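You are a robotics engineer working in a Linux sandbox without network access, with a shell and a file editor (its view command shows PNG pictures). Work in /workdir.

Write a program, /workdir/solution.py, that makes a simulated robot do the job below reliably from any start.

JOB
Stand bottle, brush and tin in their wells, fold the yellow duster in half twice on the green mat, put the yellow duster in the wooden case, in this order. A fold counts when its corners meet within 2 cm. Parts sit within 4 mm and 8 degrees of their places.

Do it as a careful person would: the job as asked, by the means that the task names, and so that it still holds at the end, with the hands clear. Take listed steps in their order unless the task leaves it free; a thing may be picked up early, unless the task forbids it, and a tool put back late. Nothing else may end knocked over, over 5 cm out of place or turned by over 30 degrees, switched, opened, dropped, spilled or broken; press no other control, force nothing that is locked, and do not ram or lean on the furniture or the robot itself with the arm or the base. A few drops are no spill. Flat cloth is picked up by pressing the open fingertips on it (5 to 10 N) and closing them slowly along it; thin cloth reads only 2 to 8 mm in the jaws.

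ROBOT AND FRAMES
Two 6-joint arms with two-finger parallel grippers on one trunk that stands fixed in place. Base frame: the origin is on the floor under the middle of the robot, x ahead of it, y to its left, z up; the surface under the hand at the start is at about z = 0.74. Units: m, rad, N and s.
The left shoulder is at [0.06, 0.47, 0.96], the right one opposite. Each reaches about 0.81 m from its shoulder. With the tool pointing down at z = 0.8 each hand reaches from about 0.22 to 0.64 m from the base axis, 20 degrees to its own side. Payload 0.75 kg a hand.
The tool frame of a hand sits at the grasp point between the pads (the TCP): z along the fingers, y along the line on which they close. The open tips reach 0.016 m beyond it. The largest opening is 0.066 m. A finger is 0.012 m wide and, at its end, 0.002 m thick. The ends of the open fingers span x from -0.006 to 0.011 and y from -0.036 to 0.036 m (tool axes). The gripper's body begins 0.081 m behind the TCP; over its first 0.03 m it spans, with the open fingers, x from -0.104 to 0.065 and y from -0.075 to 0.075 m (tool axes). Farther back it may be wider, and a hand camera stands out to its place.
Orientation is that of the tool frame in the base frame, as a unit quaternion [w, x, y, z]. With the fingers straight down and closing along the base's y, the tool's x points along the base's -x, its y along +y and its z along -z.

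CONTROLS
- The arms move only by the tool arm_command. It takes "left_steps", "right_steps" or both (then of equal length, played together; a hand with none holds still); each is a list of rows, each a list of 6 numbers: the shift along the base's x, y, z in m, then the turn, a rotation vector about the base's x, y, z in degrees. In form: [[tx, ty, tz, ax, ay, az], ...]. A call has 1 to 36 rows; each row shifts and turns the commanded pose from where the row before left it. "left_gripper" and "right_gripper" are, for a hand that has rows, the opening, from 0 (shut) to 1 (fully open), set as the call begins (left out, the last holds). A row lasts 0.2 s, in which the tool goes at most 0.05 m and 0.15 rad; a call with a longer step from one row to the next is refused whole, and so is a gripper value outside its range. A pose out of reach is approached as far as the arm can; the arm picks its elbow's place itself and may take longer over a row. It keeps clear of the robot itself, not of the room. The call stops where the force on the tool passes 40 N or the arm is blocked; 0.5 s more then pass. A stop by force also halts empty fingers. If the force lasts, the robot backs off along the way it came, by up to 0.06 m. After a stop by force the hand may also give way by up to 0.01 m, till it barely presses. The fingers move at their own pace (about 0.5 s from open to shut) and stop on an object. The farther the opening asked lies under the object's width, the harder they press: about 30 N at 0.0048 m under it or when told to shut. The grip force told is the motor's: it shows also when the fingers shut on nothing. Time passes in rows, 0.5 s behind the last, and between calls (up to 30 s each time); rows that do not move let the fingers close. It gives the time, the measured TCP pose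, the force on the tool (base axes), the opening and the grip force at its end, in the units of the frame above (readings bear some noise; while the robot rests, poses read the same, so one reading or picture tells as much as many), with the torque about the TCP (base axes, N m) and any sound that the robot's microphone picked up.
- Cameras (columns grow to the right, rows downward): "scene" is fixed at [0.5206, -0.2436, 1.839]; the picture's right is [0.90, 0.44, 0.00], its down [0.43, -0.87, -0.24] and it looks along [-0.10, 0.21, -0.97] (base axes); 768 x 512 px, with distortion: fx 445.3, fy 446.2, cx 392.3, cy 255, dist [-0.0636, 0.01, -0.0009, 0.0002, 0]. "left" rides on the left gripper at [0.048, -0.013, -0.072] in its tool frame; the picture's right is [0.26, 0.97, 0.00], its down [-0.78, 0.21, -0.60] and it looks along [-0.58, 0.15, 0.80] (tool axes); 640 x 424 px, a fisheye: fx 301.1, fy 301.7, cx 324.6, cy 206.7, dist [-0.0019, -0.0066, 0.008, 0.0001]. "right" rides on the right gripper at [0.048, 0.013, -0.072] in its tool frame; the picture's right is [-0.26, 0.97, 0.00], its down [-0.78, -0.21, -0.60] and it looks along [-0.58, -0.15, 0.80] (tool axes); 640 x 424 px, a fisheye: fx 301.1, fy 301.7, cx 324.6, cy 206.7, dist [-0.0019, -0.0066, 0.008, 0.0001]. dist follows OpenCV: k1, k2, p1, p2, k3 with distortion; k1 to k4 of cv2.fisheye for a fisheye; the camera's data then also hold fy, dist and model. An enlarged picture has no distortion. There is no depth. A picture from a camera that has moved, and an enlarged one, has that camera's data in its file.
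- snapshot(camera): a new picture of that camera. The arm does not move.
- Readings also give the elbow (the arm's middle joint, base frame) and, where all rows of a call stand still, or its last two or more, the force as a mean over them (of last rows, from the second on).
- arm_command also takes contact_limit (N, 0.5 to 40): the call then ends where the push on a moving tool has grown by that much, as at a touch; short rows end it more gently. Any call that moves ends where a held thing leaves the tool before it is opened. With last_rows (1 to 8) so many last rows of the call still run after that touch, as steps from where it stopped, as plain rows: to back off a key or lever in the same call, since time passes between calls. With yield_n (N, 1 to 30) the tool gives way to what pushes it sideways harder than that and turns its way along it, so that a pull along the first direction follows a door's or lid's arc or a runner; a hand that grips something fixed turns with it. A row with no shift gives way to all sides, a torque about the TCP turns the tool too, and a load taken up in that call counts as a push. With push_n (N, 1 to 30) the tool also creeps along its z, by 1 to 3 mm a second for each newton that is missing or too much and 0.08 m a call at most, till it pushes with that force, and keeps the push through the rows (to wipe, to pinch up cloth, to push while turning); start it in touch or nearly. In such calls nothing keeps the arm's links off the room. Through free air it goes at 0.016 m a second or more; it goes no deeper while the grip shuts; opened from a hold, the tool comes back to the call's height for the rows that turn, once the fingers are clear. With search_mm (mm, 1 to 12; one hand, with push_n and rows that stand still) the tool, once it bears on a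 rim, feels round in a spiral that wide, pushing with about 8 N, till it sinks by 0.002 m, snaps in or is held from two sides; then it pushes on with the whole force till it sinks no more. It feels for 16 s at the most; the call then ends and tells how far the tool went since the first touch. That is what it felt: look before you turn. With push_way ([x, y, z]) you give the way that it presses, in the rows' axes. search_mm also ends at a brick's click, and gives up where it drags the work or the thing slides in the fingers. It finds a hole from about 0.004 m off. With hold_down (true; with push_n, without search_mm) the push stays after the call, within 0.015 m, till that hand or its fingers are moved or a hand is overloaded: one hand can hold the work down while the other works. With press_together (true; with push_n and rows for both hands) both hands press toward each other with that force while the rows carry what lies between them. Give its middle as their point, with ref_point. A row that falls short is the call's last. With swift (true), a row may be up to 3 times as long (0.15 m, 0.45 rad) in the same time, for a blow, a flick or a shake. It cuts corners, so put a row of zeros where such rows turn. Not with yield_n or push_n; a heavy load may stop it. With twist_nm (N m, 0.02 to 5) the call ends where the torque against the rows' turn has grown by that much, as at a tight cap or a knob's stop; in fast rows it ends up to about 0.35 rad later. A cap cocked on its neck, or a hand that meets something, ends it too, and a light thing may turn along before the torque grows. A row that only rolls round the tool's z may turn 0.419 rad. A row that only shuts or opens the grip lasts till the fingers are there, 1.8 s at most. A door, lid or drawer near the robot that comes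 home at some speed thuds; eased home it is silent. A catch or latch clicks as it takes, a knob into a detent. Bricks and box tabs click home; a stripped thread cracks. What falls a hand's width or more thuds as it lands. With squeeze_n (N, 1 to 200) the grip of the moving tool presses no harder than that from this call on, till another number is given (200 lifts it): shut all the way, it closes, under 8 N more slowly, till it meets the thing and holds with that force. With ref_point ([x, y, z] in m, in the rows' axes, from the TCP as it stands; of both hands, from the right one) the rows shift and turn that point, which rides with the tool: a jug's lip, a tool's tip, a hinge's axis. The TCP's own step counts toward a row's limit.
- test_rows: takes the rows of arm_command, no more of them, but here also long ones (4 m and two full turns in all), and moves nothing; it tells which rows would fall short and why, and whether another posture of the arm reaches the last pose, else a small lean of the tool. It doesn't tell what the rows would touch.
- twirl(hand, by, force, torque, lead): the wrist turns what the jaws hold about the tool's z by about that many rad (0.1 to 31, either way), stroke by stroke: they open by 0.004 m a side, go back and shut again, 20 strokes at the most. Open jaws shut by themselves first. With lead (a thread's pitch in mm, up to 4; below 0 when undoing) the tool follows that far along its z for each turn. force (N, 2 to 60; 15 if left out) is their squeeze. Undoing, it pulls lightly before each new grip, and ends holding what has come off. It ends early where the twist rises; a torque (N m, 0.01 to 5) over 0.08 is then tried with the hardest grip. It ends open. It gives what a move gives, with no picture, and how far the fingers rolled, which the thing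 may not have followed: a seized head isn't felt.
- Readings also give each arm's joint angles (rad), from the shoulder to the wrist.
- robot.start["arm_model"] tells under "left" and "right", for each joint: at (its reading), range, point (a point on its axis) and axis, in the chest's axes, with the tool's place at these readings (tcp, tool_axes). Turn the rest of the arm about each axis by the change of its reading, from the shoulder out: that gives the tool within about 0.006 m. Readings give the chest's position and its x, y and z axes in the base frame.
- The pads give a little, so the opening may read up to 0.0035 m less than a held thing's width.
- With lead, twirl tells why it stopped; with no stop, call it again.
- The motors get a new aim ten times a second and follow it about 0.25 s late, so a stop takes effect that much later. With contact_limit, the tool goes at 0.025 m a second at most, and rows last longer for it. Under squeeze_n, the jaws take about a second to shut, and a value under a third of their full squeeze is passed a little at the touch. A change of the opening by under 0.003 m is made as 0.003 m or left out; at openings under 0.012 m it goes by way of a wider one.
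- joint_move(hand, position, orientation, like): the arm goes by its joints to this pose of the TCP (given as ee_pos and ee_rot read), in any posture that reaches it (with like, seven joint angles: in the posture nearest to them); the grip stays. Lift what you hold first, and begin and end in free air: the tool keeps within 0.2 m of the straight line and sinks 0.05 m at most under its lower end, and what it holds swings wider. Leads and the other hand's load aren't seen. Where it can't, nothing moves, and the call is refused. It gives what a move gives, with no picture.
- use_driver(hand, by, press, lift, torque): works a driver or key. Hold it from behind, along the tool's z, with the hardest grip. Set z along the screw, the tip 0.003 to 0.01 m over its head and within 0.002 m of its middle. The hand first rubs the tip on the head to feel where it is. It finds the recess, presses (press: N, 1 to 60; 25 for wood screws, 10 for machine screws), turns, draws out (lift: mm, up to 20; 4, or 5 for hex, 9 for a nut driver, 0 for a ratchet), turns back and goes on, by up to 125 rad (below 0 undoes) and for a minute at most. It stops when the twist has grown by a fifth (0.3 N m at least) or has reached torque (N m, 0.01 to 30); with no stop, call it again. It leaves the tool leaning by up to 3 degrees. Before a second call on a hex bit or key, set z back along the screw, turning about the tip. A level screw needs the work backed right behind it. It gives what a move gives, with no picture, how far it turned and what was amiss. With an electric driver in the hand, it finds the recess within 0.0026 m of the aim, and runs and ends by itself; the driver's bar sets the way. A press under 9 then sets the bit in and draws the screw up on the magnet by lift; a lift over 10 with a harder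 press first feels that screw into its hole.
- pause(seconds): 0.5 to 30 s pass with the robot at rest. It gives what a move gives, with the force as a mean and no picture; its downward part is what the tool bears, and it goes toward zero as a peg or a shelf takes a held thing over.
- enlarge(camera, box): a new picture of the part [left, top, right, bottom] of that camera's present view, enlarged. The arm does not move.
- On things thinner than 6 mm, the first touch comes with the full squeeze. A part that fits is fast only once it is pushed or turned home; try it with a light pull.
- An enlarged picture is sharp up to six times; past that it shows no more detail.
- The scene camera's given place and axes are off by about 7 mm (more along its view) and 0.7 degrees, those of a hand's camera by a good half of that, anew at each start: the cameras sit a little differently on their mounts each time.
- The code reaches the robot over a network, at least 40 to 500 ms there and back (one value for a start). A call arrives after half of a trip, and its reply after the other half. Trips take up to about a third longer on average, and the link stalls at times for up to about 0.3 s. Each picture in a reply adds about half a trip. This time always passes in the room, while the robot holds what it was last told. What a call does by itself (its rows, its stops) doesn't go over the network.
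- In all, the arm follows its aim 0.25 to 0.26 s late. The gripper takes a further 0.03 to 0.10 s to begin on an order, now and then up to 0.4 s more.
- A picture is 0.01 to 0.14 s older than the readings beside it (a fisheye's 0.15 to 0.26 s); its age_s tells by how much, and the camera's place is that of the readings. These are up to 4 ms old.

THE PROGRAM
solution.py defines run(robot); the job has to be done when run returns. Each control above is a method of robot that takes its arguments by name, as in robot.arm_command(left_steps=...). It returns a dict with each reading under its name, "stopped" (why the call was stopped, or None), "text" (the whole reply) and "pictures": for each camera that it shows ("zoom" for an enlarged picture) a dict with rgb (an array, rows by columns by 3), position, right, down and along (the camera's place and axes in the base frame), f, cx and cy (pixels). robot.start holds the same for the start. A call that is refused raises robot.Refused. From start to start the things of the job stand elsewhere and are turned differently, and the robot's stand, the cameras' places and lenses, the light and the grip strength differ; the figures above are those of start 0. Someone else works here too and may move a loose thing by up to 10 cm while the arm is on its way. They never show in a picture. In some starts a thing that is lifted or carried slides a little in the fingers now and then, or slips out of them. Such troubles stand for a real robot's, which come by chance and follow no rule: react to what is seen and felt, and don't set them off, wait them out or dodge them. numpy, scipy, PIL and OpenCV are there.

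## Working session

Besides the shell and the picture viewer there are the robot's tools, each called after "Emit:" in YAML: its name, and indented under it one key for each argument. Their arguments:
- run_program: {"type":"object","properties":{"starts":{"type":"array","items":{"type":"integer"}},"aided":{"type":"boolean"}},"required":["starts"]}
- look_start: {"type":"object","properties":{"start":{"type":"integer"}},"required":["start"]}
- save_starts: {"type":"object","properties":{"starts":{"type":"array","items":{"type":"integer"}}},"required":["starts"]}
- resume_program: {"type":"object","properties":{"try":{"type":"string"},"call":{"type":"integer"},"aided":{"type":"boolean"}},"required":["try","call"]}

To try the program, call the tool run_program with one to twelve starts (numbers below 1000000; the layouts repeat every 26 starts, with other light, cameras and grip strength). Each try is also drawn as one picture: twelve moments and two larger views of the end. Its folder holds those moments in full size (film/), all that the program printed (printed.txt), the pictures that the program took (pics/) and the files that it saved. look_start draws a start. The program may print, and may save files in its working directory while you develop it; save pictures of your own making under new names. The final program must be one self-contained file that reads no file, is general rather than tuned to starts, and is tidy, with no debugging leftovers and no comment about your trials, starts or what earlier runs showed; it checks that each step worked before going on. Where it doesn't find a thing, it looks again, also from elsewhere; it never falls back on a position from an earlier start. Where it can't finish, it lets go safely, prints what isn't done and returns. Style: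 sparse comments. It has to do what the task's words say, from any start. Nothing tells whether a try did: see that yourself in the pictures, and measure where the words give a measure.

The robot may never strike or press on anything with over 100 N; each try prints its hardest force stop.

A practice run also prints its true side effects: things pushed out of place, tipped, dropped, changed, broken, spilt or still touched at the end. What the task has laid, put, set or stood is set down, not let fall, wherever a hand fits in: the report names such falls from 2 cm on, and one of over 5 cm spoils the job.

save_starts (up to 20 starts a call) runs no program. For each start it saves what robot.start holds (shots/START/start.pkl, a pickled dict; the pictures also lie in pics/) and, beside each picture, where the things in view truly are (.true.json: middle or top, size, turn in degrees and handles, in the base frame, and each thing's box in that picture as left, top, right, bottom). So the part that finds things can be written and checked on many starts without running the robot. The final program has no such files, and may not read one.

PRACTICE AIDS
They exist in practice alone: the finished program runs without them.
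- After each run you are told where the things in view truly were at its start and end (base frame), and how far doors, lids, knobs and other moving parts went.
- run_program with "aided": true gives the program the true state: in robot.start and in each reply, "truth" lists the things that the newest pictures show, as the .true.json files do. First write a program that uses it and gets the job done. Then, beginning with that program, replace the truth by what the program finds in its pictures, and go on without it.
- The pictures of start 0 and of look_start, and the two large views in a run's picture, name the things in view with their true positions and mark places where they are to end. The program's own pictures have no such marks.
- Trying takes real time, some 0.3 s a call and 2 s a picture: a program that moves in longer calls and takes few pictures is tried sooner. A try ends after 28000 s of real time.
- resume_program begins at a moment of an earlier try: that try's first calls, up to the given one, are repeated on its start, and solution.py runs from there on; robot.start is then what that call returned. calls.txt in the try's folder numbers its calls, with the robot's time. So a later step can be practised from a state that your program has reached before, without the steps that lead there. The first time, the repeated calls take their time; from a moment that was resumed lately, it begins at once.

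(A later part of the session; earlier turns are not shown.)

```bash
cd /workdir; cat src/a_geom.py src/b_arm.py
```

```text
import cv2
import numpy as np
from scipy.optimize import least_squares
from scipy.spatial.transform import Rotation

TABLE = 0.74
UP = np.array([0.0, 0.0, 1.0])
SHOULDER = {"left": np.array([0.06, 0.47, 0.96]), "right": np.array([0.06, -0.47, 0.96])}
UPPER_ARM, ELBOW_KINK = np.hypot(0.3, 0.06), np.arctan2(0.06, 0.3)
FOREARM, HAND = 0.3, 0.1997


class Trouble(Exception):
    """A step that could not be done."""


# ---------------------------------------------------------------- geometry

def unit(v):
    return v / (np.linalg.norm(v, axis=-1, keepdims=True) + 1e-12)


def norm(v):
    return np.linalg.norm(v, axis=-1)


def rot(v):
    return cv2.Rodrigues(np.asarray(v, float))[0]


def rotvec(R):
    return Rotation.from_matrix(R).as_rotvec()


def rot_y(a):
    c, s = np.cos(a), np.sin(a)
    return np.array([[c, 0, s], [0, 1, 0], [-s, 0, c]])


def rot_z(a):
    c, s = np.cos(a), np.sin(a)
    return np.array([[c, -s, 0], [s, c, 0], [0, 0, 1]])


def wrap(a, period=2 * np.pi):
    return (a + period / 2) % period - period / 2


def heading(v):
    return np.arctan2(v[1], v[0])


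def flat(a):
    return np.array([np.cos(a), np.sin(a), 0.0])


def at_height(p, z):
    return np.array([p[0], p[1], z])


class Pose:
    def __init__(self, p=(0, 0, 0), R=np.eye(3)):
        self.p, self.R = np.array(p, float), np.array(R, float)

    def __matmul__(self, other):
        if isinstance(other, Pose):
            return Pose(self.p + self.R @ other.p, self.R @ other.R)
        return np.asarray(other, float) @ self.R.T + self.p

    def __add__(self, shift):
        return Pose(self.p + shift, self.R)

    def __sub__(self, shift):
        return Pose(self.p - shift, self.R)

    def inv(self):
        return Pose(-self.R.T @ self.p, self.R.T)

    def nudged(self, x):
        return Pose(self.p + x[:3], rot(x[3:6]) @ self.R)

    def gap(self, other):
        return np.r_[other.p - self.p, rotvec(other.R @ self.R.T)]

    def toward(self, other, t):
        return self.nudged(self.gap(other) * t)

    @property
    def yaw(self):
        return heading(self.R[:, 0])

    @property
    def lean(self):
        return np.arccos(np.clip(self.R[2, 2], -1, 1))


def tool_axes(yaw, tilt=0.0):
    """Fingers closing level and across the heading yaw, leaning toward it by tilt."""
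    return rot_z(yaw) @ rot_y(-tilt) @ np.diag([-1.0, 1.0, -1.0])


def forward(side, q):
    R = rot_z(q[0])
    p = SHOULDER[side] + R @ rot_y(q[1]) @ [0.06, 0, 0.3]
    R = R @ rot_y(q[1] + q[2])
    p = p + R[:, 2] * FOREARM
    R = R @ rot_z(q[3]) @ rot_y(q[4]) @ rot_z(q[5])
    return Pose(p + R[:, 2] * HAND, R)


def inverse(side, pose):
    """Joint angles for a pose; out of reach, those of the stretched arm."""
    w = pose.p - pose.R[:, 2] * HAND - SHOULDER[side]
    waist, r = heading(w), np.hypot(w[0], w[1])
    bend = np.arccos(np.clip((w @ w - UPPER_ARM ** 2 - FOREARM ** 2) / (2 * UPPER_ARM * FOREARM), -1, 1))
    lift = np.arctan2(r, w[2]) - np.arctan2(FOREARM * np.sin(bend), UPPER_ARM + FOREARM * np.cos(bend))
    M = (rot_z(waist) @ rot_y(lift + bend)).T @ pose.R
    return np.array([waist, lift - ELBOW_KINK, bend + ELBOW_KINK, np.arctan2(M[1, 2], M[0, 2]),
                     np.arccos(np.clip(M[2, 2], -1, 1)), np.arctan2(M[2, 1], -M[2, 0])])


class Picture:
    def __init__(self, data):
        self.rgb = np.asarray(data["rgb"])
        u, _, v = np.linalg.svd(np.array([data["right"], data["down"], data["along"]], float).T)
        self.told = self.pose = Pose(data["position"], u @ v)
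        self.focal = np.array([data["f"], data.get("fy", data["f"])], float)
        self.middle = np.array([data["cx"], data["cy"]], float)
        self.model = data.get("model")
        self.dist = np.array(data.get("dist", np.zeros(5)), float)
        self.size = np.array(self.rgb.shape[1::-1])
        self.hidden = np.zeros(self.rgb.shape[:2], np.uint8)

    def project(self, points, pose=None):
        pose = pose or self.pose
        c = (np.asarray(points, float) - pose.p) @ pose.R
        xy, z = c[..., :2], c[..., 2:]
        if self.model == "fisheye":
            r = norm(xy)[..., None] + 1e-12
            t = np.arctan2(r, z)
            xy = xy / r * t * (1 + np.polyval(np.r_[self.dist[3::-1], 0], t * t))
        else:
            xy = xy / np.maximum(z, 1e-3)
            if self.dist.any():
                k1, k2, p1, p2, k3 = self.dist
                r2 = (xy ** 2).sum(-1, keepdims=True)
                skew = 2 * xy * (xy @ [p2, p1])[..., None] + r2 * [p2, p1]
                xy = xy * (1 + np.polyval([k3, k2, k1, 0], np.minimum(r2, 1.5))) + skew
        return xy * self.focal + self.middle

    def rays(self, pixels):
        pixels = np.asarray(pixels, float)
        q = ((pixels - self.middle) / self.focal).reshape(-1, 1, 2)
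        if self.model == "fisheye":
            q = cv2.fisheye.undistortPoints(q, np.eye(3), self.dist[:4])
        elif self.dist.any():
            q = cv2.undistortPoints(q, np.eye(3), self.dist)
        d = np.c_[q.reshape(-1, 2), np.ones(len(q))] @ self.pose.R.T
        return unit(d).reshape(pixels.shape[:-1] + (3,))

    def on_plane(self, pixels, z):
        d = self.rays(pixels)
        return self.pose.p + d * (z - self.pose.p[2]) / np.minimum(d[..., 2:], -1e-3)

    def holds(self, pixels, margin=0):
        inside = ((pixels >= margin) & (pixels <= self.size - 1 - margin)).all(-1)
        if self.model == "fisheye":
            inside &= norm(pixels - self.middle) < 315 - margin
        return inside

    def box(self, points, margin=0):
        uv = self.project(points)
        low = np.clip(uv.min(0) - margin, 0, self.size - 24)
        high = np.clip(uv.max(0) + margin, low + 24, self.size)
        return [int(v) for v in np.r_[low, high]]


# ---------------------------------------------------------------- arms

JOINT_PLAY = np.array([0.5, 0.5, 1.0, 2.0, 2.0, 3.0]) / 1e3
FULL_OPEN = 0.066


def friction_leads(q):
    """How far the command has to lead joints that turn back, and joints that turn ahead."""
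    wrist = UPPER_ARM * np.sin(q[1] + ELBOW_KINK) + FOREARM * np.sin(q[1] + q[2])
    hand = HAND * (np.sin(q[1] + q[2]) * np.cos(q[4]) + np.cos(q[1] + q[2]) * np.sin(q[4]) * np.cos(q[3]))
    return np.array([[-2.0, -3 - 74 * wrist - 23 * hand, -14.0, -3.0, -3.5, -3.5],
                     [1.5, 9 - 26 * wrist - 25 * hand, -1.0, 3.0, 3.5, 3.0]]) / 1e3


def slack(q):
    """How far a posture is from the stretched arm, the straight wrist and the joints' ends (rad)."""
    return min(q[2] - 0.45, 2.95 - q[2], q[4] - 0.28, 2.15 - q[4], 2.9 - abs(q[3]), 2.9 - abs(q[5]), 1.25 - q[1])


def tip_offset(R, width=0.0):
    """From the TCP to the middle of the fingertips, at the height of their lowest corner."""
    tips = np.array([[x, y * width / 2, 0.016] for x in (-0.0015, 0.0085) for y in (-1, 1)]) @ R.T
    return at_height(tips.mean(0), tips[:, 2].min())


def on_tips(point, R, width=0.0):
    return Pose(point - tip_offset(R, width), R)


class Arm:
    """One arm. Poses and joint angles are the true ones: the readings corrected by the surveyed offsets."""

    def __init__(self, rig, side):
        self.rig, self.side = rig, side
        self.sign = 1 if side == "left" else -1
        self.offsets, self.mount_error = np.zeros(6), np.zeros(6)
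        self.mount = self.read.inv() @ Picture(rig.state["pictures"][side]).told
        self.way, self.learned = np.zeros(6), np.zeros((2, 6))
        self.command, self.q, self.rests = self.read, self.joints, 0

    def reading(self, name):
        return self.rig.state[f"{self.side}_{name}"]

    @property
    def read(self):
        w, x, y, z = self.reading("ee_rot")
        return Pose(self.reading("ee_pos"), Rotation.from_quat([x, y, z, w]).as_matrix())

    @property
    def joints(self):
        return inverse(self.side, self.read) + self.offsets

    @property
    def pose(self):
        return forward(self.side, self.joints)

    @property
    def aim(self):
        return forward(self.side, self.q)

    @property
    def width(self):
        return self.reading("grip_width")

    @property
    def tip(self):
        pose = self.pose
        return pose.p + tip_offset(pose.R, self.width)

    @property
    def camera(self):
        return self.mount.nudged(self.mount_error)

    def rebase(self, learn=True):
        """Take up the path from where the arm has got to; a free arm also shows its friction."""
        self.q = self.joints
        back, ahead = friction_leads(self.q)
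        if learn and np.abs(self.way[1:3]).min() == 1:
            self.rests += 1
            due = forward(self.side, self.q - self.offsets + back + (ahead - back) * (self.way + 1) / 2)
            self.command = self.command.toward(due, 1 / self.rests)
        lead = inverse(self.side, self.command) + self.offsets - self.q
        back, ahead = np.array([back, ahead]) + self.learned
        way = 2 * (lead - back) / np.maximum(ahead - back, 1e-3) - 1
        if learn:
            way = np.where(np.abs(self.way) == 1, self.way * 2, way)
            self.learned += [(way < -1) * (lead - back), (way > 1) * (lead - ahead)]
            wider, most = self.learned[1] - self.learned[0], 0.4 * np.diff(friction_leads(self.q), axis=0)[0]
            excess = wider - np.clip(wider, -most, most)
            self.learned += [excess * (way >= 0), -excess * (way < 0)]
        self.way = np.clip(way, -1, 1)

    def resync(self):
        self.command, self.rests = self.read, 1
        self.learned[:] = 0
        self.rebase(learn=False)

    def commands(self, path):
        out = []
        for q in path:
            self.way = np.clip(self.way + (q - self.q) / JOINT_PLAY, -1, 1)
            self.q = q
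            back, ahead = friction_leads(q) + self.learned
            out.append(forward(self.side, q - self.offsets + back + (ahead - back) * (self.way + 1) / 2))
        return out

    def reach(self, point, R, width=0.0, quiet=False):
        """A pose with the fingertips at the point, leaning away from R only as far as the reach demands."""
        axis = np.cross(UP, flat(heading(SHOULDER[self.side] - point)))
        best, most = None, -np.inf
        for lean in sorted(np.arange(-0.4, 0.85, 0.025), key=abs):
            pose = on_tips(point, rot(axis * lean) @ R, width)
            room = slack(inverse(self.side, pose))
            if room > 0.12:
                return pose
            if room > most:
                best, most = pose, room
        quiet or print('out of reach', self.side, point, most)  #dev
        return best

    def swing(self, pose, step=0.04):
        """Joint path straight through joint space."""
        goal = inverse(self.side, pose)
        fine = [forward(self.side, q) for q in np.linspace(self.q, goal, 9)]
        gaps = np.array([a.gap(b) for a, b in zip(fine, fine[1:])])
        n = int(8 * max(norm(gaps[:, :3]).max() / step, norm(gaps[:, 3:]).max() / min(0.13, 4 * step))) + 1
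        return list(np.linspace(self.q, goal, n + 1)[1:])

    def follow(self, poses, step=0.04, **options):
        return self.rig.move({self: poses}, step, **options)

    def grip(self, width, rows=1, **options):
        return self.rig.play({self: [self.q] * rows}, grips={self: width}, **options)

    def look(self):
        pic = Picture(self.rig.robot.snapshot(camera=self.side)["pictures"][self.side])
        pic.q = inverse(self.side, pic.told @ self.mount.inv())
        pic.tool = forward(self.side, pic.q + self.offsets)
        pic.pose = pic.tool @ self.camera
        pic.hidden = finger_mask(pic, self.width)
        return pic


class Rig:
    def __init__(self, robot):
        self.robot, self.state = robot, robot.start
        self.left, self.right = self.arms = Arm(self, "left"), Arm(self, "right")
        self.overview = Picture(robot.start["pictures"]["scene"])

    def send(self, rows, grips=None, **options):
        """Run rows of [shift, turn]; returns why they were stopped, or None."""
        options.update({arm.side + "_gripper": float(np.clip(w / FULL_OPEN, 0, 1)) for arm, w in (grips or {}).items()})
        steps = {arm.side + "_steps": [[round(float(v), 7) for v in np.r_[g[:3], np.degrees(g[3:])]] for g in gaps]
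                 for arm, gaps in rows.items()}
        for i in range(0, len(next(iter(rows.values()))), 36):
            self.state = self.robot.arm_command(**{name: r[i:i + 36] for name, r in steps.items()}, **options)
            if self.state["stopped"]:
                print('STOP', self.state["stopped"][11:90])  #dev
                for arm in rows:
                    arm.resync()
                return self.state["stopped"]
        return None

    def play(self, paths, rest=0, holding=False, **options):
        """Run joint paths side by side. Unless something is held, go on where a thing leaves the fingers."""
        n = max(len(path) for path in paths.values()) + rest
        paths = {arm: path + path[-1:] * (n - len(path)) for arm, path in paths.items()}
        for _ in range(3):
            rows = {arm: [] for arm in paths}
            for poses in zip(*[arm.commands(path) for arm, path in paths.items()]):
                gaps = [arm.command.gap(pose) for arm, pose in zip(paths, poses)]
                parts = int(max(max(norm(g[:3]) / 0.049, norm(g[3:]) / 0.147) for g in gaps)) + 1
                for arm, pose, gap in zip(paths, poses, gaps):
                    rows[arm] += [gap / parts] * parts
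                    arm.command = pose
            stop = self.send(rows, **options)
            if not stop or holding or "left the tool" not in stop:
                break
            done = sum(norm(np.array(path) - arm.q) for arm, path in paths.items()).argmin()
            paths = {arm: path[done:] for arm, path in paths.items()}
        return stop

    def move(self, routes, step=0.03, free=True, **options):
        """Straight lines through the poses, the arms keeping in step."""
        if free:
            for arm in routes:
                arm.rebase()
        paths, last = {arm: [] for arm in routes}, [arm.aim for arm in routes]
        for poses in zip(*routes.values()):
            gaps = [a.gap(b) for a, b in zip(last, poses)]
            n = int(max(max(norm(g[:3]) / step, norm(g[3:]) / 0.1) for g in gaps)) + 1
            for arm, start, gap in zip(routes, last, gaps):
                paths[arm] += [inverse(arm.side, start.nudged(gap * (i + 1) / n)) for i in range(n)]
            last = poses
        return self.play(paths, **options)

    def nudge(self, gaps, n=2, rest=1, **options):
        """Shift and turn the commands as they stand, keeping the press of arms that are in touch."""
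        gaps = {arm: np.r_[gap, np.zeros(6 - len(gap))] for arm, gap in gaps.items()}
        n = max(n, int(max(max(norm(g[:3]) / 0.04, norm(g[3:]) / 0.12) for g in gaps.values())) + 1)
        for arm, gap in gaps.items():
            arm.command, arm.q = arm.command.nudged(gap), inverse(arm.side, arm.aim.nudged(gap))
        return self.send({arm: [gap / n] * n + [0 * gap] * rest for arm, gap in gaps.items()}, **options)

    def settle(self, goals, within=0.002, tries=2, **options):
        for _ in range(tries):
            if max(norm(arm.pose.p - pose.p) for arm, pose in goals.items()) > within:
                self.move({arm: [pose] for arm, pose in goals.items()}, 0.008, **options)

    def land(self, goals, depth, grips=None):
        """Set the fingertips down at the goals and press by aiming that much deeper."""
        self.move({arm: [pose + UP * 0.035, pose + UP * 0.014] for arm, pose in goals.items()}, grips=grips)
        self.move({arm: [pose + UP * 0.012, pose + UP * 0.004] for arm, pose in goals.items()}, 0.004)
        for arm in goals:
            arm.rebase()
        self.nudge({arm: arm.pose.gap(pose - UP * depth) for arm, pose in goals.items()}, 3, 2)

    def lift(self, arms, height, **options):
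        for arm in arms:
            arm.q = arm.joints
        self.move({arm: [arm.aim + UP * 0.004, arm.aim + UP * 0.012] for arm in arms}, 0.006, False, **options)
        return self.move({arm: [arm.aim + UP * (height - 0.012)] for arm in arms}, 0.02, False, **options)

    def travel(self, goals, step=0.04, **options):
        for arm in goals:
            arm.rebase()
        return self.play({arm: arm.swing(pose, step) for arm, pose in goals.items()}, **options)

    def aside(self, *arms):
        return self.travel({a: Pose([0.3, a.sign * 0.5, 0.98], tool_axes(-a.sign * 0.3)) for a in arms or self.arms})

    def park(self, *arms, **options):
        return self.travel({a: Pose([0.24, a.sign * 0.66, 1.0], tool_axes(a.sign * 0.3)) for a in arms or self.arms},
                           **options)

    def look(self, points=None):
        """A picture from the scene camera, enlarged on the points if there are any."""
        if points is None:
            pic = Picture(self.robot.snapshot(camera="scene")["pictures"]["scene"])
        else:
            pic = Picture(self.robot.enlarge(camera="scene", box=self.overview.box(points, 3))["pictures"]["zoom"])
        pic.pose = self.overview.pose
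        return pic
```

```bash
cd /workdir; cat src/f_cloth.py; cat e33.py
```

```text
# ---------------------------------------------------------------- the duster

EIGHTH = np.pi / 4


def clear_of_table(pose, gap=0.012):
    return pose + UP * max(0.0, TABLE + gap - (pose @ HAND_BODY)[:, 2].min())


def opened(mask, size):
    return cv2.morphologyEx(mask.astype(np.uint8), cv2.MORPH_OPEN, np.ones((size, size))) > 0


def grown(mask, size):
    return cv2.dilate(mask.astype(np.uint8), cv2.getStructuringElement(cv2.MORPH_ELLIPSE, (size, size))) > 0


class Outline:
    """The duster's outline on the mat around a point, and which parts of it are truly its edge."""

    def __init__(self, pic, middle, half, z=0.002):
        view = TopView(pic, middle - half, middle + half, TABLE + z, 0.001)
        red, warm, light = sample(tones(cv2.GaussianBlur(pic.rgb, (0, 0), 1)), view.pixels).transpose(2, 0, 1)
        open_view = view.seen & (sample(pic.hidden, view.pixels) == 0)
        green = open_view & (red < -0.08) & (warm > -0.05) & (light > 3.7)
        if green.sum() < 200:
            raise Trouble("the mat is not in sight")
        red, warm, light = (t - np.median(t[green]) for t in (red, warm, light))
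        lit = view.seen & (light + (2 * red + warm) / 3 > np.where(open_view, -0.6, 0.1))
        not_mat = lit & (red > 0.06) & (red + warm + 0.6 * light.clip(0) > 0.3)
        yellow = opened(not_mat & (warm > 1.2 * red - 0.2), 3)
        cloth = opened(yellow | (not_mat & (light > 0.3) & grown(yellow, 13)), 3)
        cloth |= ~grown(~grown(cloth, 15), 15) & (red > 0.06)
        labels = cv2.connectedComponents(cloth.astype(np.uint8))[1]
        worth = np.bincount(labels.ravel(), (warm.clip(0.05, 0.5) * cloth).ravel())
        if worth.max() < 20:
            raise Trouble("the duster is not in sight")
        self.view, self.mask = view, (labels == worth.argmax()).astype(np.uint8)
        self.area = self.mask.sum() * view.cell ** 2
        rim = max(cv2.findContours(self.mask, cv2.RETR_EXTERNAL, cv2.CHAIN_APPROX_NONE)[0], key=len)[:, 0]
        mat = view.seen & (red < 0.1) & (np.abs(warm) < 0.25) & (light > np.where(open_view, -1.0, -0.5))
        other = opened(~mat & ~cloth, 3) | ~view.seen
        other[[0, -1]] = other[:, [0, -1]] = True
        self.sure = ~grown(other, 7)[rim[:, 1], rim[:, 0]]
        self.points = np.c_[view.low + rim[:, ::-1] * view.cell, np.full(len(rim), TABLE)]

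    def box(self, yaw):
        """The heading nearest to yaw of the outline's sides, and its corners from the near left, anticlockwise."""
        yaw += wrap(np.radians(cv2.minAreaRect(self.points[:, :2].astype(np.float32))[2]) - yaw, np.pi / 2)
        return yaw, np.array([self.points[(self.points @ flat(yaw + k * EIGHTH)).argmax()] for k in (3, -3, -1, 1)])

    def corner(self, near, out, reach=0.035):
        offsets = self.points - near
        i = np.where(norm(offsets) < reach, offsets @ out, -1).argmax()
        return self.points[i] + out * 0.001 if self.sure[i] and norm(offsets[i]) < reach - 0.003 else None

    def square(self, near, ways, span=(0.015, 0.1), reach=0.03):
        """Where two edges meet that run from about near along the two ways, and how far they are turned."""
        points = self.points[self.sure]
        corner, turn = near, 0.0
        for width in (reach, 0.012, 0.006, 0.004):
            a, b = (rot_z(turn) @ way for way in ways)
            rows, gaps = [], []
            for k, (along, across) in enumerate([(a, b), (b, a)]):
                run, off = (points - corner) @ along, (points - corner) @ across
                on = (run > span[0]) & (run < span[1]) & (np.abs(off) < width)
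                if on.sum() < 12:
                    return None, 0.0
                on &= np.abs(off - np.median(off[on])) < 0.008
                lever = run[on] * (np.cross(UP, along) @ across)
                rows.append(np.c_[np.tile(np.eye(2)[k], (on.sum(), 1)), lever])
                gaps.append(off[on])
            x = np.linalg.lstsq(np.vstack(rows + [[0, 0, 0.05]]), np.concatenate(gaps + [[0]]), rcond=None)[0]
            corner, turn = corner + x[0] * b + x[1] * a, turn + x[2]
        return corner, turn

    def edge(self, near, out, half=0.01, reach=0.04):
        """How far beyond near the edge that faces out lies."""
        offsets = self.points[self.sure] - near
        on = (np.abs(offsets @ np.cross(UP, out)) < half) & (np.abs(offsets @ out) < reach)
        return np.median(offsets[on] @ out) if on.sum() > 5 else None

    def hem(self, out):
        """The outward heading, near out, of the longest straight piece of the edge, and a point on it."""
        points, options = self.points[self.sure], []
        for yaw in out + np.radians(np.arange(-35, 36)):
            ahead = points @ flat(yaw)
            on = ahead > ahead.max(initial=-1) - 0.006
            options.append((on.sum(), yaw, points[on]))
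        count, yaw, points = max(options, key=lambda option: option[0])
        return (yaw, points.mean(0)) if count > 60 else None

    def covered(self, point, radius):
        """The share of a disc that the duster covers."""
        return self.mask[norm(self.view.points[..., :2] - point[:2]) < radius].mean()


class Duster:
    DEPTH = 0.022
    SLACK, WIDE = 0.02, -0.003
    HEM, YAW = np.array([0.378, 0.06, TABLE]), -EIGHTH
    FOLD, SIDE = 0.135, 0.018

    def __init__(self, rig):
        self.rig, self.depth = rig, {arm: self.DEPTH for arm in rig.arms}

    def overview(self, middle, half):
        self.rig.aside()
        return Outline(self.rig.look(corners_of(middle, [half, half, 0])), middle, half)

    def outline(self, arm, near, half=0.12):
        try:
            self.pic = arm.look()  #dev
            return Outline(self.pic, near, half)  #dev
            return Outline(arm.look(), near, half)
        except Trouble:
            return None

    def find_corner(self, arm, near, out, reach=0.035):
        outline = self.outline(arm, near)
        return outline and outline.corner(near, out, reach)

    def scoop(self, goals, press=0.003):
        """Press the open fingers on the mat on both sides of a corner, and close them on it."""
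        rig = self.rig
        rig.land(goals, press, {arm: FULL_OPEN for arm in goals})
        for _ in range(3):
            rig.nudge({arm: np.zeros(3) for arm in goals}, 7, 0, grips={arm: 0 for arm in goals}, squeeze_n=30)
            if max(arm.width for arm in goals) < 0.012:
                break
        for arm in goals:
            arm.resync()
        print('scoop', ['%.0f:%.1f' % ((a.tip[2] - TABLE) * 1e3, a.width * 1e3) for a in goals])  #dev

    def holding(self, arm, corner, yaw, back=0.0):
        """The pose of a hand that holds its corner of the hem, with the duster lying toward yaw."""
        inward = yaw - arm.sign * EIGHTH
        return arm.reach(corner + flat(inward) * self.depth[arm], tool_axes(inward, 0.14 - back))

    def hem_ends(self, middle, yaw, width):
        return {arm: middle + flat(yaw + np.pi / 2) * arm.sign * width / 2 for arm in self.rig.arms}

    def carry_hem(self, route, step=0.03, back=0.0, **options):
        routes = {arm: [self.holding(arm, self.hem_ends(middle, yaw, self.width - self.SLACK)[arm], yaw, back)
                        for middle, yaw in route] for arm in self.rig.arms}
        if self.rig.move(routes, step, holding=True, **options) or min(arm.width for arm in routes) < 0.0003:
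            raise Trouble("the duster slipped out of a hand")

    def take_hem(self, corners, yaw):
        rig = self.rig
        corners = dict(zip(rig.arms, corners))
        self.depth = {arm: self.DEPTH for arm in corners}
        rig.travel({arm: self.holding(arm, k, yaw) + UP * 0.045 for arm, k in corners.items()},
                   grips={arm: FULL_OPEN for arm in corners}, rest=1)
        todo = rig.arms
        for _ in range(3):
            for arm in todo:
                seen = self.find_corner(arm, corners[arm], -flat(yaw - arm.sign * EIGHTH), 0.07)
                if seen is None:
                    keep(self.pic, 'nocorner')  #dev
                    raise Trouble("a corner of the duster is not where it was seen")
                corners[arm] = seen
            self.scoop({arm: self.holding(arm, corners[arm], yaw) for arm in todo})
            todo = [arm for arm in todo if not 0.0005 < arm.width < 0.008]
            if not todo:
                self.depth = {arm: (arm.tip - k) @ flat(yaw - arm.sign * EIGHTH) for arm, k in corners.items()}
                print('at', [mm(a.tip - k, yaw - a.sign * EIGHTH)[:2] for a, k in corners.items()])  #dev
                return corners[rig.left], corners[rig.right]
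            rig.lift(todo, 0.045, grips={arm: FULL_OPEN for arm in todo}, rest=1)
        raise Trouble("the duster's corners could not be picked up")

    def lower_corners(self, middle, yaw):
        """The corners of the half that lies on the mat, if it lies smooth."""
        rig = self.rig
        self.carry_hem([(middle + flat(yaw) * 0.05 + UP * 0.07, yaw)], 0.015, back=0.3, rest=1)
        outline = self.outline(rig.right, middle, 0.22)
        line = outline and outline.hem(yaw + np.pi)
        if line:
            yaw = line[0] - np.pi
            middle = middle + flat(yaw) * ((line[1] - middle) @ flat(yaw))
        for ahead in (0.028, 0.012, 0.045):
            self.carry_hem([(middle + flat(yaw) * ahead + UP * 0.05, yaw)], 0.015, back=0.3, rest=1)
            below = {}
            for arm, near in self.hem_ends(middle, yaw, self.width).items():
                below[arm] = self.find_corner(arm, near, -flat(yaw - arm.sign * EIGHTH), 0.06)
                keep(self.pic, f'below{arm.side[0]}')  #dev
            if all(k is not None for k in below.values()):
                width = norm(below[rig.left] - below[rig.right])
                k = true_corners(rig); self.k0 = k; print('below', round(np.degrees(yaw)), mm(middle - self.HEM, yaw)[0], round((width - self.width) * 1e3), [mm(v - k[i], yaw)[:2] for v, i in zip(below.values(), (3, 2))])  #dev
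                return below if abs(width - self.width) < 0.008 else None
        print('below?')  #dev
        return None

    def first_fold(self, corners, yaw):
        """Hang the duster from its near corners, lay its lower half down, and bring the held corners back over it."""
        rig = self.rig
        drop = norm(corners[2:].mean(0) - corners[:2].mean(0)) - 1.5 * self.DEPTH
        a, b = self.take_hem(corners[:2], yaw)
        middle, self.width = (a + b) / 2, norm(a - b)
        hem, u, hang = self.HEM, flat(self.YAW), UP * (drop + 0.035)
        self.carry_hem([(middle + UP * 0.025, yaw)], 0.008, free=False)
        self.carry_hem([(middle + drop * (0.25 * flat(yaw) + 0.6 * UP), yaw),
                        ((middle + hem) / 2 + drop * 0.15 * flat(yaw) + hang, (yaw + self.YAW) / 2)])
        for _ in range(4):
            self.carry_hem([(hem - u * 0.08 + hang, self.YAW)], rest=5)
            route = [(-0.06, drop + 0.005), (-0.03, drop - 0.012), (0.01, drop - 0.022), (0.09, drop - 0.05),
                     (0.135, 0.11), (0.135, 0.09)]
            self.carry_hem([(hem + u * ahead + UP * high, self.YAW) for ahead, high in route], 0.02)
            below = self.lower_corners(hem + u * 0.04, self.YAW)
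            if below:
                break
            self.carry_hem([(hem + u * 0.08 + UP * 0.12, self.YAW), (hem + u * 0.06 + hang, self.YAW)])
        else:
            raise Trouble("the duster would not lie smooth")
        middle, across = (below[rig.left] + below[rig.right]) / 2, unit(below[rig.left] - below[rig.right])
        yaw = heading(across) - np.pi / 2
        goals = {arm: k + across * arm.sign * self.WIDE for arm, k in below.items()}
        self.carry_hem([(middle + flat(yaw) * 0.01 + UP * 0.035, yaw), (middle + UP * 0.018, yaw)], 0.012)
        rig.settle({arm: self.holding(arm, k + UP * 0.014, yaw) for arm, k in goals.items()})
        rig.move({arm: [self.holding(arm, k + UP * 0.006, yaw)] for arm, k in goals.items()}, 0.006)
        print('off', [mm(a.pose.p - self.holding(a, k + UP * 0.006, yaw).p, yaw) for a, k in goals.items()]); gaps(rig, 'h1', yaw, [(0, 3), (1, 2)])  #dev
        rig.play({arm: [arm.q] * 4 for arm in goals}, grips={arm: 0.02 for arm in goals})
        rig.move({arm: [arm.aim - flat(yaw - arm.sign * EIGHTH) * 0.004 + UP * 0.02, arm.aim + UP * 0.06] for arm in goals},
                 0.01, False)
        gaps(rig, 'e1', yaw, [(0, 3), (1, 2)]); print('moved', [mm((rig.true - self.k0)[i], yaw)[:2] for i in (3, 2)])  #dev
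        return below, yaw

    def peel_route(self, arm, start, pivot, end, s, v, n=12):
        """The held corner swings about the pivot on a circle that leans toward the spine, turning over as it goes."""
        first, last = Pose(start, tool_axes(heading(s + v), 0.75)), Pose(start, tool_axes(heading(s - v), -0.8))
        side = v * np.cos(0.58) + UP * np.sin(0.58)
        angles = [np.arctan2((p - pivot) @ v, (pivot - p) @ s) for p in (start, end)]

        def circle(t):
            angle = np.interp(t, [0, 1], angles)
            return pivot + 0.107 * (side * np.sin(angle) - s * np.cos(angle))

        route = []
        for t in np.linspace(0, 1, n + 1)[1:]:
            point = circle(t) + (start - circle(0)) * max(0, 1 - 3 * t) + (end - circle(1)) * max(0, 3 * t - 2)
            point = point + s * 0.025 * np.sin(min(2 * t, 1) * np.pi)
            route.append(clear_of_table(arm.reach(point, first.toward(last, min(1, 1.15 * t)).R)))
        return route

    def second_fold(self, corner, target):
        rig, arm, watcher = self.rig, self.rig.left, self.rig.right
        s = unit(target - corner)
        v = np.cross(s, UP)
        inward, out = unit(s + v), unit(s - v)
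        axes = tool_axes(heading(inward), 0.75)
        rig.travel({arm: arm.reach(corner + inward * 0.018, tool_axes(heading(inward), 0.2)) + UP * 0.05},
                   grips={arm: FULL_OPEN}, rest=1)
        corner = self.find_corner(arm, corner, -inward)
        if corner is None:
            raise Trouble("a corner of the duster is not where it was seen")
        keep(self.pic, 'before2', true=true_corners(rig))  #dev
        point = corner + inward * 0.02
        arm.follow([arm.reach(point, axes) + UP * 0.04])
        self.scoop({arm: arm.reach(point, axes, FULL_OPEN)})
        arm.follow([arm.reach(point + UP * 0.012, axes)], 0.008, free=False)
        arm.follow([arm.reach(point + UP * 0.03, axes)], 0.008, rest=1)
        keep(arm.look(), 'up2', true=true_corners(rig), corner=corner); gaps(rig, 'up2', heading(inward), [(1, 2)])  #dev
        pivot = (corner + target) / 2
        route = self.peel_route(arm, point + UP * 0.012, pivot, target - s * 0.046 + v * 0.022 + UP * 0.018, s, v)
        for i in range(0, len(route), 3):
            arm.follow(route[i:i + 3], 0.015, rest=1)
        rig.travel({watcher: watcher.reach(pivot + v * 0.03 - s * 0.015 + UP * 0.14, tool_axes(heading(s), 0.1))},
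                   grips={watcher: FULL_OPEN}, rest=1)
        for step in range(4):
            pic = watcher.look()
            outline = Outline(pic, target + (v - s) * 0.06, 0.16)
            if step == 0:
                seen = outline.square(target, (-s, v))[0]
                target = target if seen is None else seen
                k = true_corners(rig); print('G', seen is not None, mm(target - k[3], heading(s))[:2], mm(k[0] - k[3], heading(s))[:2])  #dev
            spare = outline.edge(target - s * self.FOLD + v * 0.025, -s)
            side = self.SIDE - (arm.tip - target) @ v
            keep(pic, f'w{step}', true=rig.true, s=s, v=v, target=target, tip=arm.tip)  #dev
            if spare is None or step == 3 or (abs(spare) < 0.0015 and abs(side) < 0.003):
                break
            arm.follow([arm.aim + s * np.clip(1.5 * spare, -0.006, 0.025) + v * side], 0.005, rest=1)
        print('servo', step, spare and round(spare * 1e3), mm(arm.tip - target, heading(s))); gaps(rig, 'held', heading(s), ALL)  #dev
        arm.grip(0.009, 6)
        at = arm.aim
        arm.follow([at + out * 0.03, at + out * 0.05 + UP * 0.02, at + out * 0.06 + UP * 0.06], 0.008)
        keep(watcher.look(), 'w5', true=rig.true)  #dev
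        rig.aside(watcher)
        return target, s, v

    def pat(self, corner, out):
        """Press the turned-up tips down."""
        arm, axes = self.rig.left, tool_axes(heading(out) - np.pi / 2)
        self.rig.travel({arm: arm.reach(corner - out * 0.05 + UP * 0.07, axes)}, grips={arm: 0})
        if self.V % 2:  #dev
            arm.follow([arm.reach(corner - out * 0.06 + UP * 0.035, axes), arm.reach(corner - out * 0.05 + UP * 0.007, axes)], 0.008)  #dev
            arm.follow([arm.reach(corner - out * 0.035 + UP * 0.005, axes), arm.reach(corner - out * 0.008 + UP * 0.004, axes)], 0.004, rest=1)  #dev
            print('z', mm(arm.tip - corner)[2]); arm.follow([arm.aim + UP * 0.04], 0.01); return  #dev
        for inside in (0.04, 0.025, 0.01):
            pose = arm.reach(corner - out * inside, axes)
            arm.follow([pose + UP * 0.035, pose + UP * 0.001, pose + UP * 0.035], 0.008)

    def stow(self, corner, out, case):
        """Take all four corners and draw the duster over the wall into the case."""
        rig, arm, depth = self.rig, self.rig.left, 0.023
        axes = tool_axes(heading(-out))
        rig.travel({arm: arm.reach(corner - out * depth, axes) + UP * 0.05}, grips={arm: FULL_OPEN}, rest=1)
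        seen = self.find_corner(arm, corner, out)
        point = (corner if seen is None else seen) - out * depth
        keep(self.pic, 'before3', true=true_corners(rig)); print('deep', [mm(k - rig.true[3], heading(out))[:2] for k in [*rig.true[:3], point]])  #dev
        self.scoop({arm: arm.reach(point, axes, FULL_OPEN)}, 0.005)
        rig.lift([arm], 0.035, rest=1)
        keep(arm.look(), 'up3', true=true_corners(rig), corner=point + out * depth); gaps(rig, 'up', heading(out), ALL)  #dev
        way, middle = flat(case.yaw + EIGHTH), case @ [-0.04, 0, FLOOR]
        route = [(middle + way * ahead + UP * high) for ahead, high in
                 [(-0.2, 0.05), (-0.08, 0.06), (0.02, 0.055), (0.075, 0.03), (0.078, 0.008)]]
        arm.follow([arm.reach(p, tool_axes(heading(-way))) for p in route], 0.015, rest=1)
        gaps(rig, 'in', heading(way), ALL)  #dev
        arm.grip(0.03, 4)
        arm.follow([arm.aim + UP * 0.02, arm.aim + UP * 0.07], 0.01)
        gaps(rig, 'free', heading(way), ALL)  #dev
        self.pat(at_height(route[-1] + way * depth, TABLE + FLOOR), way)
        gaps(rig, 'CASE', heading(way), ALL)  #dev
def run(robot):
    rig,b=cloth_ready(robot); d=Duster(rig); L,R=rig.arms; b.see_case(); d.V=[2,3,10,22,0,14,8,13,16,18,5,7].index(START)
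    yaw,k=d.overview(np.array([.5,-.17,TABLE]),.33).box(0)
    below,yaw=d.first_fold(k,yaw)
    yaw,k=d.overview((below[L]+below[R])/2+flat(yaw)*.06,.22).box(yaw)
    G,s,v=d.second_fold(k[1],k[0]); m=G+(v-s)*.062; gaps(rig,'e2',heading(s),ALL)
    d.pat(G,unit(s-v)); o=d.overview(m,.11); gaps(rig,'pat',heading(s),ALL); keep(rig.look(cube(m,[.11,.11,0])),'mat',true=rig.true)
    yaw,k=o.box(heading(s)); rig.where=[.45,.3,TABLE]
    d.stow(k[3],unit(k[3]-k[1]),b.case); rig.park(); keep(rig.look(cube(b.case.p,[.17,.17,0])),'case')
```

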